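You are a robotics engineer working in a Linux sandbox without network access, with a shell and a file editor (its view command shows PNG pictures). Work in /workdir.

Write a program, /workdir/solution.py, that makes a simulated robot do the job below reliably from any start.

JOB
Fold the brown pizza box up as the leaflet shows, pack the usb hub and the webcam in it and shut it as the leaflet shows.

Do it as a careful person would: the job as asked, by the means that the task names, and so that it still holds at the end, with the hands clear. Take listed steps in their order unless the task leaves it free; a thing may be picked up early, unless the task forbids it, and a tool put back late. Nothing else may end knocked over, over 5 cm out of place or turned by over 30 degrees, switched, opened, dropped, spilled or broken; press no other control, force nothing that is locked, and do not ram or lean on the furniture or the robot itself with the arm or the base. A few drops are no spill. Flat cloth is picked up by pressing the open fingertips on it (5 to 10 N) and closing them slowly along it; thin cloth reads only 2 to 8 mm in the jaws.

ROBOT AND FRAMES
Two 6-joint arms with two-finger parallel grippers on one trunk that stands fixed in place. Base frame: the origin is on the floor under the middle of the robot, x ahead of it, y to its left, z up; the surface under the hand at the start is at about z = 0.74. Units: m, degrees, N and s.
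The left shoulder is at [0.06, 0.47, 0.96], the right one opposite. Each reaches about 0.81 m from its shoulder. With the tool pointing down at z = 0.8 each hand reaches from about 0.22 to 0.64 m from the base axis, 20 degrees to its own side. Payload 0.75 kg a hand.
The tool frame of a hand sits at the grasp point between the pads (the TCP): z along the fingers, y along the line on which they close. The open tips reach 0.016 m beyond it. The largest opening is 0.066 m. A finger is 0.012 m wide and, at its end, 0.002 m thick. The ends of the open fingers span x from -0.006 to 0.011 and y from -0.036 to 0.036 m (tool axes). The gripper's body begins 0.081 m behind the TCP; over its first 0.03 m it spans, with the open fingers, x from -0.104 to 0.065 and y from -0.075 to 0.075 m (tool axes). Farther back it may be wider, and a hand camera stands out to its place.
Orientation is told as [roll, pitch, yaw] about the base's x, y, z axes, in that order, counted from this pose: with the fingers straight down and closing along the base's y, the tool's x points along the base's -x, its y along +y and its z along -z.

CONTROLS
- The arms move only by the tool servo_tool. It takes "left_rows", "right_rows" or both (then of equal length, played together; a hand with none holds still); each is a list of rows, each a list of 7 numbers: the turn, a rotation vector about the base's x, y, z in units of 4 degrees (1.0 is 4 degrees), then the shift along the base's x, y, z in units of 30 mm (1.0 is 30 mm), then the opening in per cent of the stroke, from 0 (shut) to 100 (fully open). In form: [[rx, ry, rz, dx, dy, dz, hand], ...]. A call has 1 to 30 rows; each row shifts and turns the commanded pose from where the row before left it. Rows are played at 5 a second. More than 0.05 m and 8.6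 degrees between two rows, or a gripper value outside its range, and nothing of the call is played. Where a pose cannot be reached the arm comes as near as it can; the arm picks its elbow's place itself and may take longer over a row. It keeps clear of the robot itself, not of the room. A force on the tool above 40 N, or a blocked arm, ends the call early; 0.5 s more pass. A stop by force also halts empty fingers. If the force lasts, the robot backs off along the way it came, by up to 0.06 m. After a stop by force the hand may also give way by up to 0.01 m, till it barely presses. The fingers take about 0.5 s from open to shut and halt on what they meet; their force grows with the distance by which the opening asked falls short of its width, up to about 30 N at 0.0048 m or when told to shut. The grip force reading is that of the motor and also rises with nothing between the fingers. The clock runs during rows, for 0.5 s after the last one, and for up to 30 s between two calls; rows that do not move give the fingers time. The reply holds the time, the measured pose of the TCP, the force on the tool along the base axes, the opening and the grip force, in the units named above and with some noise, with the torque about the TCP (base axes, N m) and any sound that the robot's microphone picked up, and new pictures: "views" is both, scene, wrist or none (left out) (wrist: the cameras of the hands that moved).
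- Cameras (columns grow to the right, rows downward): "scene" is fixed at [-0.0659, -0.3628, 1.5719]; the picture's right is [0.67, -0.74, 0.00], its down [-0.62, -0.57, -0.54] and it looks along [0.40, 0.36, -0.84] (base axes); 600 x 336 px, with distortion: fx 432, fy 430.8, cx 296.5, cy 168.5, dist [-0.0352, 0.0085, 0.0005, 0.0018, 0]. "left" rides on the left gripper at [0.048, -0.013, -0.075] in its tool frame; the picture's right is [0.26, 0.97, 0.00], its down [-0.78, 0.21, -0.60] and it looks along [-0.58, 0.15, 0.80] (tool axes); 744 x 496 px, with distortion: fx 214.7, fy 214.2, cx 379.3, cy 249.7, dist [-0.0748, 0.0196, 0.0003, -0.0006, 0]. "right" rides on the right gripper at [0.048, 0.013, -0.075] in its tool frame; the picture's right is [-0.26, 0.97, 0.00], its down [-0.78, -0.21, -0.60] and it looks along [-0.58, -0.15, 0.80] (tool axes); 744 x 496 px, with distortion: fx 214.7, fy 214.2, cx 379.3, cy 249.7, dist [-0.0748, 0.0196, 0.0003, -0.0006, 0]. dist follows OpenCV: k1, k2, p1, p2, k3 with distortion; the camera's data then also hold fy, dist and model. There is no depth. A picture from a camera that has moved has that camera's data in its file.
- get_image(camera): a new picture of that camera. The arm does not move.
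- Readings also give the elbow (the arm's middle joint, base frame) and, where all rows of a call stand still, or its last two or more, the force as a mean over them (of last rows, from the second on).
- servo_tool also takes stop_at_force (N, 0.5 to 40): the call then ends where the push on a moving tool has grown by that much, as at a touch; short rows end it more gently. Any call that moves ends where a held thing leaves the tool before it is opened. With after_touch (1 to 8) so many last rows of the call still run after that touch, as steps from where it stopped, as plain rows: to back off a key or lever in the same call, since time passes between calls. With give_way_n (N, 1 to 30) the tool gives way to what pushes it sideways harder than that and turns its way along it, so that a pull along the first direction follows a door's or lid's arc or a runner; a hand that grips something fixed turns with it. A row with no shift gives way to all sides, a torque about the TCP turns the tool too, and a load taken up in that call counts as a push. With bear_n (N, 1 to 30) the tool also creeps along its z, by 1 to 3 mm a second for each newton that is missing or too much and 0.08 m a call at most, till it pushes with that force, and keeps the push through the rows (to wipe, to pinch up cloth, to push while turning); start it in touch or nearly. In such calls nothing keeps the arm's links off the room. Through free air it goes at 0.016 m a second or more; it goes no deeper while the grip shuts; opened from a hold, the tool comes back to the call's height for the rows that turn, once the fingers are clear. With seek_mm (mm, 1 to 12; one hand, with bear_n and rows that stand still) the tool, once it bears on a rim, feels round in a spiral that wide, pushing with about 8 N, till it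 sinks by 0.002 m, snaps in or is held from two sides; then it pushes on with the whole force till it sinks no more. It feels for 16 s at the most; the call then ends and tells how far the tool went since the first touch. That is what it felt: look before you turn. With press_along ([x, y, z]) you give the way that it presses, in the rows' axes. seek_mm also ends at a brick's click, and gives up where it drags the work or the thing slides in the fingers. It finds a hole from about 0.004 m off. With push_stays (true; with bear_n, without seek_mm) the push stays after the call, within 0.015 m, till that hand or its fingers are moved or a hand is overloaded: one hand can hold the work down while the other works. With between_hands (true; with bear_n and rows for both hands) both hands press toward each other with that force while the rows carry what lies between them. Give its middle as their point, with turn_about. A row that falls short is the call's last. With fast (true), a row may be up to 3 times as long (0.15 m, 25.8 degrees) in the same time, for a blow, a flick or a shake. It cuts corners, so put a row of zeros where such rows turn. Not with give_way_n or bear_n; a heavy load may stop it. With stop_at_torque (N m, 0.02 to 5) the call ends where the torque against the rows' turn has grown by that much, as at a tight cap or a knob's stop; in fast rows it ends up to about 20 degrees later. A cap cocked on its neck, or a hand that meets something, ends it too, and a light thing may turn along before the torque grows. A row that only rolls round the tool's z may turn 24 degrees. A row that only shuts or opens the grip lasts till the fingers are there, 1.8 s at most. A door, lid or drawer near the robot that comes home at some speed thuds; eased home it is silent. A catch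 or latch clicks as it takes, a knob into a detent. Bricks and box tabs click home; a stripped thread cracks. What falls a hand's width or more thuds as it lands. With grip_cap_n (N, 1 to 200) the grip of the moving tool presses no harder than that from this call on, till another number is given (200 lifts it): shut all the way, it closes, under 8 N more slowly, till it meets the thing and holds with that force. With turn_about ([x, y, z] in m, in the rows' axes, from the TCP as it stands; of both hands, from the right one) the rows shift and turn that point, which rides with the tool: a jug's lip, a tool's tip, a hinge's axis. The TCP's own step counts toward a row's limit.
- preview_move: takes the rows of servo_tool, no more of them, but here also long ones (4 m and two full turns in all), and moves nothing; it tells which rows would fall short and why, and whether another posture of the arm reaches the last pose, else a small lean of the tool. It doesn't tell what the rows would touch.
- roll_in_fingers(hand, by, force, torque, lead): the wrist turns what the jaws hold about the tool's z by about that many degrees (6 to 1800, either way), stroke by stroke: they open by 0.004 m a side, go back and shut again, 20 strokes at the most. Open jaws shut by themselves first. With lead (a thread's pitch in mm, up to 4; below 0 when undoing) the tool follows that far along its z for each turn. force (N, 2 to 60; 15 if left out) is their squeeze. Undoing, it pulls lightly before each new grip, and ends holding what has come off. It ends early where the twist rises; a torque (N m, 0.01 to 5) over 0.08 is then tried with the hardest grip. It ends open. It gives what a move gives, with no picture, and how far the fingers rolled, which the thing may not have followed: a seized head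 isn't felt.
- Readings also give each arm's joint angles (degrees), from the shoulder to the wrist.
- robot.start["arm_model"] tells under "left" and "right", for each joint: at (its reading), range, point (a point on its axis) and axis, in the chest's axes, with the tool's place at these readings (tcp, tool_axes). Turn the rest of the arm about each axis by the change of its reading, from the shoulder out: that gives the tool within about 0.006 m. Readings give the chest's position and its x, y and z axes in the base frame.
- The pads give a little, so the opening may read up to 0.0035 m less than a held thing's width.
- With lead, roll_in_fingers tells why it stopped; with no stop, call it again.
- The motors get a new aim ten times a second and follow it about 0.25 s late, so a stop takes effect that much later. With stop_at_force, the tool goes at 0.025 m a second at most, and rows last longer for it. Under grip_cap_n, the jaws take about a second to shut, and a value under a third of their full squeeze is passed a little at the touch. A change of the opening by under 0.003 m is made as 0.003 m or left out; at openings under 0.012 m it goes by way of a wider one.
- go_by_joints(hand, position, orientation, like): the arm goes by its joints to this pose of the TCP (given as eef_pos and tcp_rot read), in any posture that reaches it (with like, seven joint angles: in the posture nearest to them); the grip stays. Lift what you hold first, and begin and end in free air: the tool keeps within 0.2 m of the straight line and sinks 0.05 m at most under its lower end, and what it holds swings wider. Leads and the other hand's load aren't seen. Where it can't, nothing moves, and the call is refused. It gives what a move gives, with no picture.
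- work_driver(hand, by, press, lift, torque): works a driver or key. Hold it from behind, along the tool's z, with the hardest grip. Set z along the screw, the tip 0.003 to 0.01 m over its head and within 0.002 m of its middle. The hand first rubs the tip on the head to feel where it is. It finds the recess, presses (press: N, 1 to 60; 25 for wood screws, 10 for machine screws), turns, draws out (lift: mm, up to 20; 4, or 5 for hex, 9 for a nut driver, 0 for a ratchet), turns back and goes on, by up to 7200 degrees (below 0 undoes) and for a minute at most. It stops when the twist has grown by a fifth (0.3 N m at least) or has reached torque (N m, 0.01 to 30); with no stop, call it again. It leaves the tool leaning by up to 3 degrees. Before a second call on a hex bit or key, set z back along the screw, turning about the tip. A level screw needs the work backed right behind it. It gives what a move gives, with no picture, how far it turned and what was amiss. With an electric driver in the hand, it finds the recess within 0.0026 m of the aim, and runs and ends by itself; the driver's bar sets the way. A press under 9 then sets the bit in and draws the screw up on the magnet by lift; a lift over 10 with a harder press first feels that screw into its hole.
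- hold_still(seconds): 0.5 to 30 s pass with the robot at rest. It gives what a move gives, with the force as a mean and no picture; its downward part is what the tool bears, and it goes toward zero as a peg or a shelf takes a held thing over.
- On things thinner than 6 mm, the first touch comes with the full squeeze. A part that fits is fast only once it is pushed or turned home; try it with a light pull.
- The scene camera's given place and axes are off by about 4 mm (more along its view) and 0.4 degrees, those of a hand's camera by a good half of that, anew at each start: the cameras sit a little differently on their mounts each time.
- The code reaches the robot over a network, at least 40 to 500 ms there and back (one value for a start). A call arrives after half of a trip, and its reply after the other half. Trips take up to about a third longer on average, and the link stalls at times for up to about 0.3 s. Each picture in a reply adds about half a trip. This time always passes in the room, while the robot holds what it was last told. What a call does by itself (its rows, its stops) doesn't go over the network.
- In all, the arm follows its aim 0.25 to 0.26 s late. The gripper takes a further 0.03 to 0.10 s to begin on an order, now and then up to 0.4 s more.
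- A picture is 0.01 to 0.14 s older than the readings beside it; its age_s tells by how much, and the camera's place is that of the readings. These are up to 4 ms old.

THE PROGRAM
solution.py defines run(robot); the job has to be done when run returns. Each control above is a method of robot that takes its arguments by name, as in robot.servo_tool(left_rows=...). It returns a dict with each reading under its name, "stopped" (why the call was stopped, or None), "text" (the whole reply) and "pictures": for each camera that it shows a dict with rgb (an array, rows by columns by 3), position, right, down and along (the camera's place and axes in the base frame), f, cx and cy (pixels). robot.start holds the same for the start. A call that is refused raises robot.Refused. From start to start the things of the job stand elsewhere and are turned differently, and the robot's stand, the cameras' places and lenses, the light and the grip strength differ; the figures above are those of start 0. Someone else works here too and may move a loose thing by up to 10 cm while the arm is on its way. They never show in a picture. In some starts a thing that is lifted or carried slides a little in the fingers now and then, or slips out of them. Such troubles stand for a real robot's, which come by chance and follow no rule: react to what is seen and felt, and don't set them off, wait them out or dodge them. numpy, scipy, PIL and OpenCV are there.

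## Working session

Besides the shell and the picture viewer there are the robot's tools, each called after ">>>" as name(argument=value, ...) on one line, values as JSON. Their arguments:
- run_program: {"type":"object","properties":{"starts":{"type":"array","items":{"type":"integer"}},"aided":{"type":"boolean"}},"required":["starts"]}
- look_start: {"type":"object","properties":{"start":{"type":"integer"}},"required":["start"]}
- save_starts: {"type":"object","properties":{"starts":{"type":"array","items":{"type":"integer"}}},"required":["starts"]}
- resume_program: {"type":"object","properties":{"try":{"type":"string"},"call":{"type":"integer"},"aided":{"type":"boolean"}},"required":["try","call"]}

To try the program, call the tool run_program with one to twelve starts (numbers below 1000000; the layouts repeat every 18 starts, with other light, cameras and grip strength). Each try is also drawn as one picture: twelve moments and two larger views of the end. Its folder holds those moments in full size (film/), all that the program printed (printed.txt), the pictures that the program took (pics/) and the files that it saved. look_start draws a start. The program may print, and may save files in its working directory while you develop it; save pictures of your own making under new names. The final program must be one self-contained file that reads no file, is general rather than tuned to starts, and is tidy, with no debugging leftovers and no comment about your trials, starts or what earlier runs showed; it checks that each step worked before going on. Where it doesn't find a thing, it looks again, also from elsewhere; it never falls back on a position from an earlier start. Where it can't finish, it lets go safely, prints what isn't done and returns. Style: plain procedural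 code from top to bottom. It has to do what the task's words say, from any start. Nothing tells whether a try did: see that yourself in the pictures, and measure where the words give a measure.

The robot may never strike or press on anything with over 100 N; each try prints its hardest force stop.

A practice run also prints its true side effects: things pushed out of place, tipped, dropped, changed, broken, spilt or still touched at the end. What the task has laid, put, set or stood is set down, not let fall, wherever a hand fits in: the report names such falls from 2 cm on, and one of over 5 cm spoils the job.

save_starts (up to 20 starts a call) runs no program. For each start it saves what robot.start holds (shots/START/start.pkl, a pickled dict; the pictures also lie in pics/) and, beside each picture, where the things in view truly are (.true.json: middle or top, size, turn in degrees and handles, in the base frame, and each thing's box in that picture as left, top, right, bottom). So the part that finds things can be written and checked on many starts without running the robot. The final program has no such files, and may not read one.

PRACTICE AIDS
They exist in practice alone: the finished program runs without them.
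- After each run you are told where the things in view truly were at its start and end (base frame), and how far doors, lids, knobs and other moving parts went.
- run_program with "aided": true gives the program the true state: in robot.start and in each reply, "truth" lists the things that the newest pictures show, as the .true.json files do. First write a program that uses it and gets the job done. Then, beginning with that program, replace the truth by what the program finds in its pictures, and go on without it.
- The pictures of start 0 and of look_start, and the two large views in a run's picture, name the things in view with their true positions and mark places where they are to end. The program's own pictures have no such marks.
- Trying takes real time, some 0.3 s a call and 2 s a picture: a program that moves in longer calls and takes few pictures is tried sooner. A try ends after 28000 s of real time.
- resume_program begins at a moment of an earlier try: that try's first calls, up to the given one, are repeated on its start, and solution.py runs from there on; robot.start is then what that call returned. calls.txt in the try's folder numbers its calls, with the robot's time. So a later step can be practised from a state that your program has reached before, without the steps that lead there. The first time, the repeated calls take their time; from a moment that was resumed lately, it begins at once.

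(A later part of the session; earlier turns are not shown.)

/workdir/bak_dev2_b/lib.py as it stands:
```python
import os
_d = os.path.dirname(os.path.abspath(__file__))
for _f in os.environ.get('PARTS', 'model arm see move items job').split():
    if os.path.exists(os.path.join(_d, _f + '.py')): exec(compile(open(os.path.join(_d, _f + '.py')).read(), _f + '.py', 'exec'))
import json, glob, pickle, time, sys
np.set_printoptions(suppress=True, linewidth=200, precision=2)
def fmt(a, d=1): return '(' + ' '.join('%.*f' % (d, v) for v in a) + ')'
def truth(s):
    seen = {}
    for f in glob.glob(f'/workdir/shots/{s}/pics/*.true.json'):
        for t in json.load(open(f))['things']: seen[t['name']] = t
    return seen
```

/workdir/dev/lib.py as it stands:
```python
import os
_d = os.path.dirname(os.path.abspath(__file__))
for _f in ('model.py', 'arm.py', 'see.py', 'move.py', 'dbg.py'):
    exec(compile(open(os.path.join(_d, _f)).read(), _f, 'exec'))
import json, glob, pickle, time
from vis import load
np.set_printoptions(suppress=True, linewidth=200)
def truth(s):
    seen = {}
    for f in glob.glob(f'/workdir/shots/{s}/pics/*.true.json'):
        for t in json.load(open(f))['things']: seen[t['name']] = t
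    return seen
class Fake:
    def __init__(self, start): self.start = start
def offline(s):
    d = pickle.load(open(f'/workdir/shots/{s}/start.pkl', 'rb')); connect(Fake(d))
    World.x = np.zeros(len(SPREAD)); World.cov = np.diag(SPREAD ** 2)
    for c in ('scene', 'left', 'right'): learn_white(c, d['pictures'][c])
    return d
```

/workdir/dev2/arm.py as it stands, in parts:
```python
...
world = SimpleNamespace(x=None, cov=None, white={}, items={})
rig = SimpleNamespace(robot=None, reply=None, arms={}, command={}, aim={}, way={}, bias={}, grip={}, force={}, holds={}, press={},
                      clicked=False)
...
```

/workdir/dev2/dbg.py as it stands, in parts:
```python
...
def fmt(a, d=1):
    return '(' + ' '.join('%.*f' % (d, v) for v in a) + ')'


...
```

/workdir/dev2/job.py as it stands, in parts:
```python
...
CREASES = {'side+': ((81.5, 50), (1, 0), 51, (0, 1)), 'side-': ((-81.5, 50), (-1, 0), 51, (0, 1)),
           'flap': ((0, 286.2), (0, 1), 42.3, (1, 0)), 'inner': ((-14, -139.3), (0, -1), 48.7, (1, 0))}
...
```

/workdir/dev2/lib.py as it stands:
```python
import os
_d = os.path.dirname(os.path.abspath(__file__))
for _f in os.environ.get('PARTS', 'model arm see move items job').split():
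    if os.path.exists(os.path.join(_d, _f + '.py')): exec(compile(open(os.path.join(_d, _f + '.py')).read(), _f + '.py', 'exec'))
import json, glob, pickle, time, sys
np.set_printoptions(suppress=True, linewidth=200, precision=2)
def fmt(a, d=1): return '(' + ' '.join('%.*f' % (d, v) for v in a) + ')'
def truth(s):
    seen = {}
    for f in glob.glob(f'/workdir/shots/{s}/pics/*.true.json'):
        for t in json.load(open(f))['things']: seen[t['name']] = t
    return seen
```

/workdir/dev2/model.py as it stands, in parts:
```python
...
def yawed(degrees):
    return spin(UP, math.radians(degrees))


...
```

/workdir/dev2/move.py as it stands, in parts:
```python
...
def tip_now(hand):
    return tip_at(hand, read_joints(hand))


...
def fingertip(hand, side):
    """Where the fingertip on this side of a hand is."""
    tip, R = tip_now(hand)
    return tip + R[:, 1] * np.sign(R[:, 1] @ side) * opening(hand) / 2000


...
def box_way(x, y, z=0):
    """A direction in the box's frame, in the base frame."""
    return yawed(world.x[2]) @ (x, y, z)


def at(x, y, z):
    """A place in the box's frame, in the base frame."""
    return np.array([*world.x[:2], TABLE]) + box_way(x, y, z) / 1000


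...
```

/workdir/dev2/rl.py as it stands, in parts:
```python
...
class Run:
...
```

```bash
cd /workdir/dev2; cat > /tmp/t8.py <<'E'
import sys; sys.path.insert(0,'/workdir/dev2')
from rl import *
rows={}
for name in sys.argv[1:]:
    R=Run(name); L=[e for e in R.log if e['kind']=='move']
    for i,e in enumerate(L):
        if not e['where'].endswith('pry') or i+1>=len(L): continue
        h=list(e['hands'])[0]; world.x=e['x']
        if not (L[i+1]['where'].endswith('pry') and L[i+1]['hands'][h]['force'][2]==0 and L[i+1]['hands'][h]['grip']>60 and e['hands'][h]['force'][2]<-5): continue
        rig.reply=e['reply']; p=yawed(world.x[2]).T@(tip_now(h)[0]-at(0,0,0))*1000
        hinge='inner' if h=='right' else 'flap' if p[1]>200 else 'side+' if p[0]>0 else 'side-'
        place,way,width,_=CREASES[hinge]; w=box_way(*way); o=[]
        for k in (3,2,1):
            rig.reply=L[i-k]['reply']; a,b=fingertip(h,-w),fingertip(h,w); c=at(*place,0)
            o+=[(a-c)@w*1000,(b-c)@w*1000-width]
        o+=[(a-c)[2]*1000,(b-c)[2]*1000,rig.reply[h+'_contact_force'][2]]
        rows.setdefault((hinge,e['reply'][h+'_gripper_force']>2.5),[]).append(o)
for k in sorted(rows):
    A=np.array(rows[k]); print(k[0],'held' if k[1] else 'FAIL',len(A),fmt(A.mean(0)),'sd',fmt(A.std(0)))
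    if not k[1]: print('    ',' '.join(fmt(r[[2,3,4,5,7]],0) for r in A)[:330])
E
python3 /tmp/t8.py 070_start{2,9,10,11,13,17} 071_start{2,11,13} 072_start{19,22,26,28,33,35}
```

```text
flap FAIL 12 (-7.9 7.6 -2.5 7.2 -2.3 6.8 3.4 0.9 24.5) sd (0.4 0.4 1.8 1.1 1.8 1.2 0.6 0.6 1.9)
     (-5 5 -5 5 1) (-0 8 -0 8 1) (-6 5 -5 4 0) (-5 7 -4 5 2) (-2 8 -2 7 1) (-2 8 -2 7 2) (-3 8 -3 8 2) (-1 8 -1 7 1) (-2 7 -2 7 0) (-3 7 -3 7 0) (-0 8 -0 8 0) (-1 8 -0 8 0)
flap held 14 (-7.8 7.7 -3.3 4.1 -3.3 0.0 3.0 0.6 20.9) sd (0.6 0.5 2.5 2.8 2.5 1.2 0.5 0.5 2.3)
inner FAIL 4 (-9.1 8.1 -5.6 3.4 -5.4 1.5 2.7 -0.0 20.4) sd (0.6 0.6 1.7 2.5 1.9 3.0 0.4 0.4 1.9)
     (-3 7 -3 6 0) (-7 1 -8 -1 -1) (-5 4 -5 3 0) (-7 1 -7 -2 -0)
inner held 24 (-8.7 8.4 -4.3 3.7 -4.3 -1.1 2.6 -0.0 19.6) sd (0.9 1.0 1.2 1.4 1.2 0.7 0.4 0.4 1.5)
side+ FAIL 12 (-7.3 7.0 -4.2 2.0 -4.1 -0.9 3.3 0.7 8.2) sd (0.8 0.7 1.4 1.1 1.4 1.2 0.5 0.5 0.9)
     (-4 1 -5 0 0) (-6 2 -6 1 1) (-4 2 -4 -3 1) (-3 2 -3 -1 1) (-5 3 -4 -2 1) (-3 3 -2 -3 1) (-4 2 -3 -1 1) (-6 1 -6 -0 -0) (-4 0 -5 -1 1) (-1 5 -1 -2 1) (-5 2 -5 -1 -0) (-5 2 -6 1 1)
side+ held 15 (-7.2 7.1 -3.1 2.5 -3.0 -1.3 3.3 0.8 8.1) sd (0.7 0.8 0.9 1.2 1.1 1.4 0.7 0.7 1.5)
side- FAIL 8 (-8.7 6.1 -3.1 5.8 -2.4 4.7 3.0 0.2 23.0) sd (0.7 0.8 1.3 0.5 1.5 1.8 0.5 0.5 2.0)
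     (-4 6 -4 0 1) (-2 7 -1 6 0) (-2 6 -1 6 0) (-3 6 -2 4 -1) (-4 5 -4 5 1) (-2 6 -1 6 1) (-6 5 -5 5 -0) (-2 6 -1 6 -0)
side- held 15 (-8.0 6.8 -3.1 5.3 -2.8 0.4 2.7 -0.0 21.1) sd (0.7 0.8 2.6 2.4 2.6 2.0 0.6 0.5 2.0)
```

```bash
cd /workdir/dev2; cat model.py arm.py move.py
```

```text
"""Folds a pizza box as its leaflet shows, packs a usb hub and a webcam in it, and shuts it.

The box's frame has its origin in the middle of the floor, X away from the robot and Y toward the lid.
Places on the box are in mm; folds are in degrees, 0 when flat. A crease springs back, so each is bent well beyond its goal.
"""
import itertools
import math
import re
from types import SimpleNamespace

import cv2
import numpy as np
from scipy.optimize import minimize
from scipy.spatial.transform import Rotation

TABLE = 0.74
CARD = 0.003
PLATFORM = (0.177, 0.835)  # x and z of the upper edge of the platform that the robot stands on
UP = np.array([0.0, 0.0, 1.0])


class Trouble(Exception):
    """A step could not be done."""


# ---------------------------------------------------------------- geometry


def rotvec(R):
    return Rotation.from_matrix(R).as_rotvec()


def spin(axis, radians):
    x, y, z = axis
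    K = np.array([[0, -z, y], [z, 0, -x], [-y, x, 0]])
    return np.eye(3) + math.sin(radians) * K + (1 - math.cos(radians)) * K @ K


def from_rotvec(v):
    size = np.linalg.norm(v)
    return spin(v / max(size, 1e-12), size)


def yawed(degrees):
    return spin(UP, math.radians(degrees))


def heading(degrees):
    return np.array([math.cos(math.radians(degrees)), math.sin(math.radians(degrees))])


def block(x0, x1, y0, y1, *heights):
    return list(itertools.product((x0, x1), (y0, y1), heights))


# ---------------------------------------------------------------- the box's model


def mirrored(half):
    return half + [(-x, y) for x, y in half[::-1]]


def make_panels():
    """Panel: parent, a point of its crease, the crease's axis and its outline, in mm on the flat blank."""
    panels = {'base': (None, (0, 0), (1, 0), mirrored([(81.5, -81.5), (81.5, 81.5)]))}
    panels['front'] = ('base', (0, -81.5), (-1, 0), mirrored([(82, -133.5), (82, -81.5)]))
    panels['top'] = ('front', (0, -132.6), (-1, 0), mirrored([(78.5, -139.3), (78.5, -133.5)]))
    panels['inner'] = ('top', (0, -139.3), (-1, 0),
                       mirrored([(27, -188), (28.5, -191), (60, -191), (61.5, -188), (75, -188), (78.5, -139.3)]))
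    panels['back'] = ('base', (0, 81.5), (1, 0), mirrored([(82, 81.5), (82, 133.5)]))
    panels['lid'] = ('back', (0, 132.6), (1, 0), mirrored([(77.3, 133.5), (77.3, 286.2)]))
    panels['flap'] = ('lid', (0, 286.2), (1, 0), mirrored([(72, 286.2), (60.5, 328.5)]))
    for tag, s in (('+', 1), ('-', -1)):
        def flip(points):
            return [(s * x, y) for x, y in points][::s]
        panels['side' + tag] = ('base', (81.5 * s, 0), (0, -s), flip([(81.5, -78.3), (132.5, -78.3), (132.5, 78.3), (81.5, 78.3)]))
        panels['fear' + tag] = ('side' + tag, (0, -78.1), (-1, 0),
                                flip([(84.7, -138.3), (120, -138.3), (130.5, -119), (130.5, -78.3), (84.7, -78.3)]))
        panels['bear' + tag] = ('side' + tag, (0, 78.1), (1, 0),
                                flip([(84.7, 78.3), (130.5, 78.3), (130.5, 117.5), (120.5, 136.5), (84.7, 136.5)]))
        panels['wing' + tag] = ('lid', (77 * s, 0), (0, -s),
                                flip([(77.3, 139.3), (80, 139.5), (94, 146), (107.5, 161), (120, 187), (120, 263.5), (77.3, 280)]))
    return panels


PANELS = make_panels()
NAMES = list(PANELS)
HINGES = NAMES[1:]
SLOTS = [[(x0, -77.6), (x0, -73), (x1, -73), (x1, -77.6)] for x0, x1 in ((26.3, 62.7), (-62.7, -26.3))]


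def flat_labels():
    """A map of the flat blank in half millimetres that holds each panel's index, else -1."""
    labels = np.full((1100, 600), -1, np.int32)
    shapes = [(i, PANELS[n][3]) for i, n in enumerate(NAMES)] + [(-1, s) for s in SLOTS]
    for i, outline in shapes:
        cv2.fillPoly(labels, [np.round((np.array(outline) + (150, 200)) * 2).astype(np.int32)], i)
    return labels


LABELS = flat_labels()


def label_at(x, y):
    return LABELS[np.clip(y * 2000 + 400.5, 0, 1099).astype(int), np.clip(x * 2000 + 300.5, 0, 599).astype(int)]


def edge_samples(step=5.0):
    """Points along all outlines: panel, place, direction, and the panel across the crease (or -1)."""
    rows = []
    shapes = [(i, PANELS[n][3]) for i, n in enumerate(NAMES)] + [(0, s if s[0][0] < s[2][0] else s[::-1]) for s in SLOTS]
    for i, outline in shapes:
        for a, b in zip(np.array(outline, float), np.roll(np.array(outline, float), -1, 0)):
            length = np.linalg.norm(b - a)
            if length < 8:
                continue
            n = max(1, int((length - 4) / step))
            for t in 2 + (np.arange(n) + 0.5) / n * (length - 4):
                rows.append([i, *(a + (b - a) * t / length) / 1000, *(b - a) / length])
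    rows = np.array(rows)
    panel, place, along = rows[:, 0].astype(int), rows[:, 1:3], rows[:, 3:5]
    across = label_at(*(place + 0.001 * np.c_[along[:, 1], -along[:, 0]]).T)
    joined = [k >= 0 and (PANELS[NAMES[k]][0] == NAMES[i] or PANELS[NAMES[i]][0] == NAMES[k]) for i, k in zip(panel, across)]
    return panel, place, along, np.where(joined, across, -1)


def descends(name, hinge):
    return name == hinge or (name != 'base' and descends(PANELS[name][0], hinge))


EDGE_PANEL, EDGE_PLACE, EDGE_ALONG, EDGE_ACROSS = edge_samples()
CARRIES = np.array([[descends(name, hinge) for hinge in HINGES] for name in NAMES])


def panel_frames(box, angles):
    """For each panel the turn and shift that take its flat mid-plane to its place in the base frame."""
    frames = {'base': (yawed(box[2]), np.array([box[0], box[1], TABLE + CARD / 2]))}
    for name in HINGES:
        parent, point, axis, _ = PANELS[name]
        R, p = frames[parent]
        bend = spin((*axis, 0), math.radians(angles[name]))
        point = np.array([*point, 0]) / 1000
        frames[name] = (R @ bend, p + R @ (point - bend @ point))
    return np.array([frames[n][0] for n in NAMES]), np.array([frames[n][1] for n in NAMES])


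def cast(frames, origin, rays):
    """The first panel that each ray meets, and after how many ray lengths."""
    Rs, ps = frames
    o = np.einsum('kji,kj->ik', Rs, origin - ps)[..., None]
    d = (Rs.transpose(2, 0, 1).reshape(-1, 3) @ rays.T).reshape(3, len(Rs), -1)
    t = -o[2] / (d[2] + 1e-12)
    t[(label_at(*(o[:2] + t * d[:2])) != np.arange(len(Rs))[:, None]) | (t <= 0)] = np.inf
    reach = t.min(0)
    return np.where(reach < np.inf, t.argmin(0), -1), reach


# ---------------------------------------------------------------- the arms and what is known

HANDS = ('left', 'right')
JOINTS = [0, 1, 3, 4, 5, 6]
TIP = np.array([0.004, 0.0, 0.016])
STROKE = 66.0
FINGER_PARTS = [block(-1, 9.5, -0.3, 1.5, 16.6) + block(-13, 16.5, 2, 15.5, -19),
                block(-13, 16.5, 2, 16, -19) + block(-19, 23, 3, 27, -24) + block(-28, 30, 3, 30, -52),
                block(-28, 30, 0, 30, -52) + block(-20, 20, -3, 26, -76)]
BODY_PARTS = [block(-20, 20, -74, 74, -98, -77), block(-42, 25, -25, 25, -225, -97),
              block(-120, -40, -24, 24, -138, -93), block(20, 66, -27, 27, -92, -68)]

# One estimate holds the box's x, y and yaw, its folds, and the errors of the arms and the scene camera.
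# An arm's errors: joint zeros, turn and shift of its shoulder, of the camera on its mount, and a local rest.
BOX, FOLDS = slice(0, 3), slice(3, 17)
ERRORS = {'left': slice(17, 41), 'right': slice(41, 65), 'scene': slice(65, 71)}
HAND_SPREAD = np.array([0.02, 0.03, 0.03, 0.04, 0.04, 0.04] + [0.012] * 3 + [0.006] * 3
                       + [0.004] * 3 + [0.002] * 3 + [0.003] * 3 + [0.0007] * 3)
SPREAD = np.r_[np.zeros(17), HAND_SPREAD, HAND_SPREAD, [0.007] * 3, [0.004] * 3]

world = SimpleNamespace(x=None, cov=None, white={}, items={})
rig = SimpleNamespace(robot=None, reply=None, arms={}, command={}, aim={}, way={}, bias={}, grip={}, force={}, holds={}, press={},
                      clicked=False)


def doubt(index, spread, value=None):
    """Forgets what is known of some entries of the estimate, but for a value and its spread."""
    index = np.arange(len(world.x))[index]
    world.cov[index, :] = 0
    world.cov[:, index] = 0
    world.cov[index, index] = np.square(spread)
    if value is not None:
        world.x[index] = value


def loosen(index, spread):
    index = np.arange(len(world.x))[index]
    world.cov[index, index] += np.square(spread)


def slot(hinge):
    return FOLDS.start + HINGES.index(hinge)


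def fold(hinge):
    return world.x[slot(hinge)]


def frames_now(**folds):
    return panel_frames(world.x[BOX], dict(zip(HINGES, world.x[FOLDS]), **folds))


def read_chain(start, hand):
    """The joints of one arm in the base frame; joint angles are in radians."""
    model, chest, axes = start['arm_model'][hand], np.array(start['chest position']), np.array(start['chest axes'], float)
    joint_axes = np.array(model['axis'])[JOINTS] @ axes
    return SimpleNamespace(zero=np.radians(model['at'])[JOINTS], limits=np.radians(model['range'])[JOINTS],
                           points=np.array(model['point'])[JOINTS] @ axes + chest,
                           axes=joint_axes / np.linalg.norm(joint_axes, axis=1)[:, None],
                           tcp=np.array(model['tcp']) @ axes + chest,
                           tool=Rotation.from_matrix((np.array(model['tool_axes']) @ axes).T).as_matrix())


def forward(hand, q):
    """The TCP, the tool's axes, the Jacobian and the joints' places."""
    arm = rig.arms[hand]
    R, p, axes, points = np.eye(3), np.zeros(3), [], []
    for axis, point, angle in zip(arm.axes, arm.points, q - arm.zero):
        axes.append(R @ axis)
        points.append(p + R @ point)
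        R = R @ spin(axis, angle)
        p = points[-1] - R @ point
    tcp = p + R @ arm.tcp
    axes, points = np.array(axes), np.array(points)
    return tcp, R @ arm.tool, np.r_[np.cross(axes, tcp - points).T, axes.T], points


def inverse(hand, p, R, q):
    """Joint angles near q for this pose, and how far (m) they miss it."""
    for _ in range(40):
        tcp, axes, J, _ = forward(hand, q)
        miss = np.r_[p - tcp, 0.2 * rotvec(R @ axes.T)]
        if np.linalg.norm(miss) < 5e-5:
            break
        J = J * np.array([1, 1, 1, 0.2, 0.2, 0.2])[:, None]
        step = np.linalg.solve(J.T @ J + 1e-5 * np.eye(6), J.T @ miss)
        q = np.clip(q + step * min(1, 0.4 / np.abs(step).max()), *rig.arms[hand].limits.T)
    return q, np.linalg.norm(miss)


def read_pose(hand):
    turn = Rotation.from_euler('xyz', rig.reply[hand + '_tcp_rot'], degrees=True).as_matrix()
    return np.array(rig.reply[hand + '_eef_pos'], float), turn @ np.diag([-1.0, 1.0, -1.0])


def read_joints(hand):
    return inverse(hand, *read_pose(hand), np.radians(rig.reply[hand + '_joint angles'])[JOINTS])[0]


def opening(hand):
    return rig.reply[hand + '_gripper_width'] * 1000


def true_tool(hand, q):
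    """Where the TCP truly is at these joint readings, the tool's axes and the Jacobian."""
    shoulder, e = rig.arms[hand].points[1], world.x[ERRORS[hand]]
    p, R, J, _ = forward(hand, q + e[:6])
    stand = from_rotvec(e[6:9])
    return shoulder + stand @ (p - shoulder) + e[9:12] + e[21:24], from_rotvec(e[18:21]) @ stand @ R, J


def hand_parts(gap):
    """A hand as convex parts, in m in its tool frame; the first six are its fingers."""
    fingers = [(np.array(part) + (0, gap / 2, 0)) * (1, side, 1) for part in FINGER_PARTS for side in (1, -1)]
    return [np.array(part) / 1000 for part in fingers + BODY_PARTS]


# ---------------------------------------------------------------- moving the hands

FRICTION = np.radians([0.15, 0.72, 0.32, 0.18, 0.25, 0.18])
STIFFNESS = np.array([50.0, 230.0, 200.0, 40.0, 150.0, 30.0])
DRAG = 9.0
NO_FORCE = np.zeros(3)
PARK = {'left': ((0.30, 0.46, 0.97), (0.4, -1, 0)), 'right': ((0.32, -0.25, 0.95), (0.4, 1, 0))}


def resync(hand):
    """Begins anew from where a hand is."""
    rig.command[hand], rig.aim[hand] = read_pose(hand), read_joints(hand)
    rig.way[hand], rig.force[hand] = np.zeros(6), NO_FORCE


def tip_at(hand, q):
    """The point between the fingertips' ends and the tool's axes, as they truly are at these joint readings."""
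    p, R, _ = true_tool(hand, q)
    return p + R @ TIP, R


def tip_now(hand):
    return tip_at(hand, read_joints(hand))


def aimed_tip(hand):
    return tip_at(hand, rig.aim[hand])


def fingertip(hand, side):
    """Where the fingertip on this side of a hand is."""
    tip, R = tip_now(hand)
    return tip + R[:, 1] * np.sign(R[:, 1] @ side) * opening(hand) / 2000


def joints_for(hand, tip, R, q):
    """Joint readings near q that truly put the fingertips at this pose, and how far (m) they miss it."""
    shoulder, e = rig.arms[hand].points[1], world.x[ERRORS[hand]]
    stand = from_rotvec(e[6:9])
    p = shoulder + stand.T @ (tip - R @ TIP - shoulder - e[9:12] - e[21:24])
    q, miss = inverse(hand, p, stand.T @ from_rotvec(-e[18:21]) @ R, q + e[:6])
    return q - e[:6], miss


def posture_for(hand, tip, R):
    """Joint readings for a pose with the elbow up and the wrist bent the usual way, or None."""
    arm, wrist = rig.arms[hand], tip - 0.216 * R[:, 2]
    q = np.array([math.atan2(*(wrist - arm.points[1])[1::-1]) * arm.axes[0, 2], 0.4, 1.7, 0.0, 0.0, 0.0])
    for _ in range(8):
        _, _, J, points = forward(hand, q)
        levers = np.cross(J[3:, :3].T, points[4] - points[:3]).T
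        q[:3] += np.clip(np.linalg.lstsq(levers, wrist - points[4], rcond=None)[0], -0.4, 0.4)
    _, straight, J, _ = forward(hand, q)
    sense = np.sign(straight.T @ J[3:, 3:])
    q[3:] = Rotation.from_matrix(straight.T @ R).as_euler('ZYZ') * (sense[2, 0], sense[1, 1], sense[2, 2])
    q, miss = joints_for(hand, tip, R, np.clip(q, *arm.limits.T))
    return q if miss < 0.001 and q[4] > math.radians(12) else None


def commands_along(hand, path):
    """Poses to command for a list of (joints, force on the work, opening); each joint is led by its friction and its load."""
    poses = []
    for q, force, grip in path:
        rig.way[hand] = np.clip(rig.way[hand] + (q - rig.aim[hand]) / np.radians(0.15), -1, 1)
        load = forward(hand, q)[2][:3].T @ force / STIFFNESS
        poses.append((*forward(hand, q + rig.way[hand] * FRICTION - rig.bias[hand] + load)[:2], grip))
        rig.aim[hand], rig.force[hand], rig.grip[hand] = q, force, grip
    return poses


def row_to(hand, p, R, grip):
    """The row that takes the commanded pose toward this one, as far as one row may."""
    shift, swing = p - rig.command[hand][0], rotvec(R @ rig.command[hand][1].T)
    share = 1 / max(1, np.linalg.norm(shift) / 0.048, np.linalg.norm(swing) / 0.147)
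    rig.command[hand] = rig.command[hand][0] + share * shift, from_rotvec(share * swing) @ rig.command[hand][1]
    return [float(v) for v in (*np.degrees(share * swing) / 4, *share * shift / 0.03, np.clip(100 * grip / STROKE, 0, 100))]


def play(paths, see=False, **options):
    """Plays a path for one hand or for both. It goes on where something has only left the jaws; any other stop is trouble."""
    total = max(len(path) for path in paths.values())
    poses = {hand: commands_along(hand, path + path[-1:] * (total - len(path))) for hand, path in paths.items()}
    done = 0
    while done < total:
        count = math.ceil((total - done) / math.ceil((total - done) / 30))
        rows = {hand + '_rows': [row_to(hand, *target) for target in poses[hand][done:done + count]] for hand in paths}
        try:
            rig.reply = rig.robot.servo_tool(**rows, views='wrist' if see and done + count == total else 'none', **options)
            rig.clicked = rig.clicked or 'click' in rig.reply['text']
            stop = rig.reply['stopped'] or ('out of reach' if 'out of reach' in rig.reply['text'] else '')
        except rig.robot.Refused as refusal:
            stop = 'refused, %s' % refusal
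        if 'left the tool' in stop:
            for hand in paths:
                rig.command[hand] = read_pose(hand)
            row = re.search(r'row (\d+)', stop)
            count = max(1, min(int(row[1]) - 1 if row else count, total - done - 1))
        elif stop:
            for hand in paths:
                resync(hand)
            raise Trouble('a move was cut short: ' + stop)
        done += count


def line(hand, stations, speed):
    """A path through stations, which are dicts with any of these keys.

    tip, axes: the pose; back, shift: an offset from it along the fingers or in the base frame; force: the push on the work;
    grip: the opening in mm; rows, speed: how long the stretch takes at least; swing: straight in the joints, not in space."""
    q, force, grip = rig.aim[hand], rig.force[hand], rig.grip[hand]
    (tip, R), path = aimed_tip(hand), []
    for station in stations:
        to_R = station.get('axes', R)
        to_tip = np.array(station.get('tip', tip), float) - station.get('back', 0) * to_R[:, 2] + station.get('shift', 0)
        to_force, grip = np.array(station.get('force', force), float), station.get('grip', grip)
        swing, too_far = rotvec(to_R @ R.T), Trouble('the %s hand cannot reach %s' % (hand, np.round(to_tip, 3)))
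        if station.get('swing'):
            goal = posture_for(hand, to_tip, to_R)
            if goal is None:
                raise too_far
            count = math.ceil(max(np.linalg.norm(to_tip - tip) / 0.03, np.linalg.norm(swing) / 0.11, np.abs(goal - q).max() / 0.13, 1))
            path += [(q + (goal - q) * k / count, to_force, grip) for k in range(1, count + 1)]
            q = goal
        else:
            length = max(np.linalg.norm(to_tip - tip), 0.2 * np.linalg.norm(swing))
            count = max(station.get('rows', 1), math.ceil(length / station.get('speed', speed) * 5))
            for t in np.arange(1, count + 1) / count:
                q, miss = joints_for(hand, tip + t * (to_tip - tip), from_rotvec(t * swing) @ R, q)
                if miss > 0.002 or q[4] < math.radians(8):
                    raise too_far
                path.append((q, force + t * (to_force - force), grip))
        tip, R, force = to_tip, to_R, to_force
    return path


def go(hand, stations, speed=0.06, **options):
    """A move that ends in touch with the work."""
    play({hand: line(hand, stations, speed)}, **options)


def go_free(hand, stations, speed=0.1, **options):
    """A move that ends in free air; what the joints then lack of their aim is taken into the next commands."""
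    go(hand, stations, speed, **options)
    rig.bias[hand] = rig.bias[hand] + read_joints(hand) - rig.aim[hand]
    rig.aim[hand], rig.holds[hand] = read_joints(hand), None


def go_both(left, right, **options):
    """Moves both hands together, a row for each station."""
    play({'left': line('left', left, 1), 'right': line('right', right, 1)}, **options)


def wait(seconds):
    rig.reply = rig.robot.hold_still(seconds=seconds)


def withdraw(hand, back=0.08):
    go_free(hand, [dict(force=NO_FORCE, rows=2), dict(back=0.015, speed=0.05), dict(back=back - 0.015)], 0.12)


def approach(hand, station, grip, back=0.07, **options):
    """Swings a hand to a place on the line of this station's fingers, short of it."""
    if rig.holds[hand]:
        withdraw(hand)
    go_free(hand, [dict(station, swing=True, back=back, grip=grip, force=NO_FORCE)], **options)


def settle(hand, station, offset):
    """Brings a hand near a station, and then the rest of the way in the direction in which it is to go on."""
    approach(hand, dict(station, shift=2 * offset), station['grip'], back=0.03)
    go_free(hand, [dict(station, shift=2 * offset), dict(station, shift=offset)], 0.05)


def axes_of(pointing, mount):
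    """Tool axes with the fingers along pointing; the hand's mount lies toward mount, and its camera looks that way."""
    z = np.asarray(pointing, float) / np.linalg.norm(pointing)
    y = np.cross(mount, z)
    y /= np.linalg.norm(y)
    return np.array([np.cross(y, z), y, z]).T


def hover(hand, tip, mount, **options):
    approach(hand, dict(tip=tip, axes=axes_of(-UP, mount)), STROKE, back=0, **options)


def park(hand):
    hover(hand, *PARK[hand])


def box_way(x, y, z=0):
    """A direction in the box's frame, in the base frame."""
    return yawed(world.x[2]) @ (x, y, z)


def at(x, y, z):
    """A place in the box's frame, in the base frame."""
    return np.array([*world.x[:2], TABLE]) + box_way(x, y, z) / 1000


def pose(x, y, z, lean, mount, finger=None, gap=STROKE, **more):
    """A station in the box's frame, with degrees of lean toward X and Y, and the side of the hand's mount.

    With finger, the place is that of the fingertip on that side, at an opening of gap mm."""
    R = axes_of(-box_way(*np.tan(np.radians(lean)), 1), box_way(*mount))
    tip = at(x, y, z)
    if finger is not None:
        tip = tip - np.sign(R[:, 1] @ box_way(*finger)) * R[:, 1] * gap / 2000
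        more.setdefault('grip', gap)
    if 'force' in more:
        more['force'] = box_way(*more['force'])
    return dict(tip=tip, axes=R, **more)


def aim_at(hand, station, grip, back, cameras=()):
    """Brings a hand before a station, given as a function of the estimate, till a look finds the box still there."""
    for _ in range(4):
        aimed = station()
        approach(hand, aimed, grip, back, see=True)
        look(hand, *cameras)
        if np.linalg.norm(station()['tip'] - aimed['tip']) < 0.015:
            return
    raise Trouble('the box does not stay in its place')


def press_for(hand, force):
    """The downward push to command so that a hand which has just come down on something bears on it with this force."""
    return float(np.clip(0.75 * (force + DRAG - rig.reply[hand + '_contact_force'][2]), -8, 8) - rig.force[hand][2])
```

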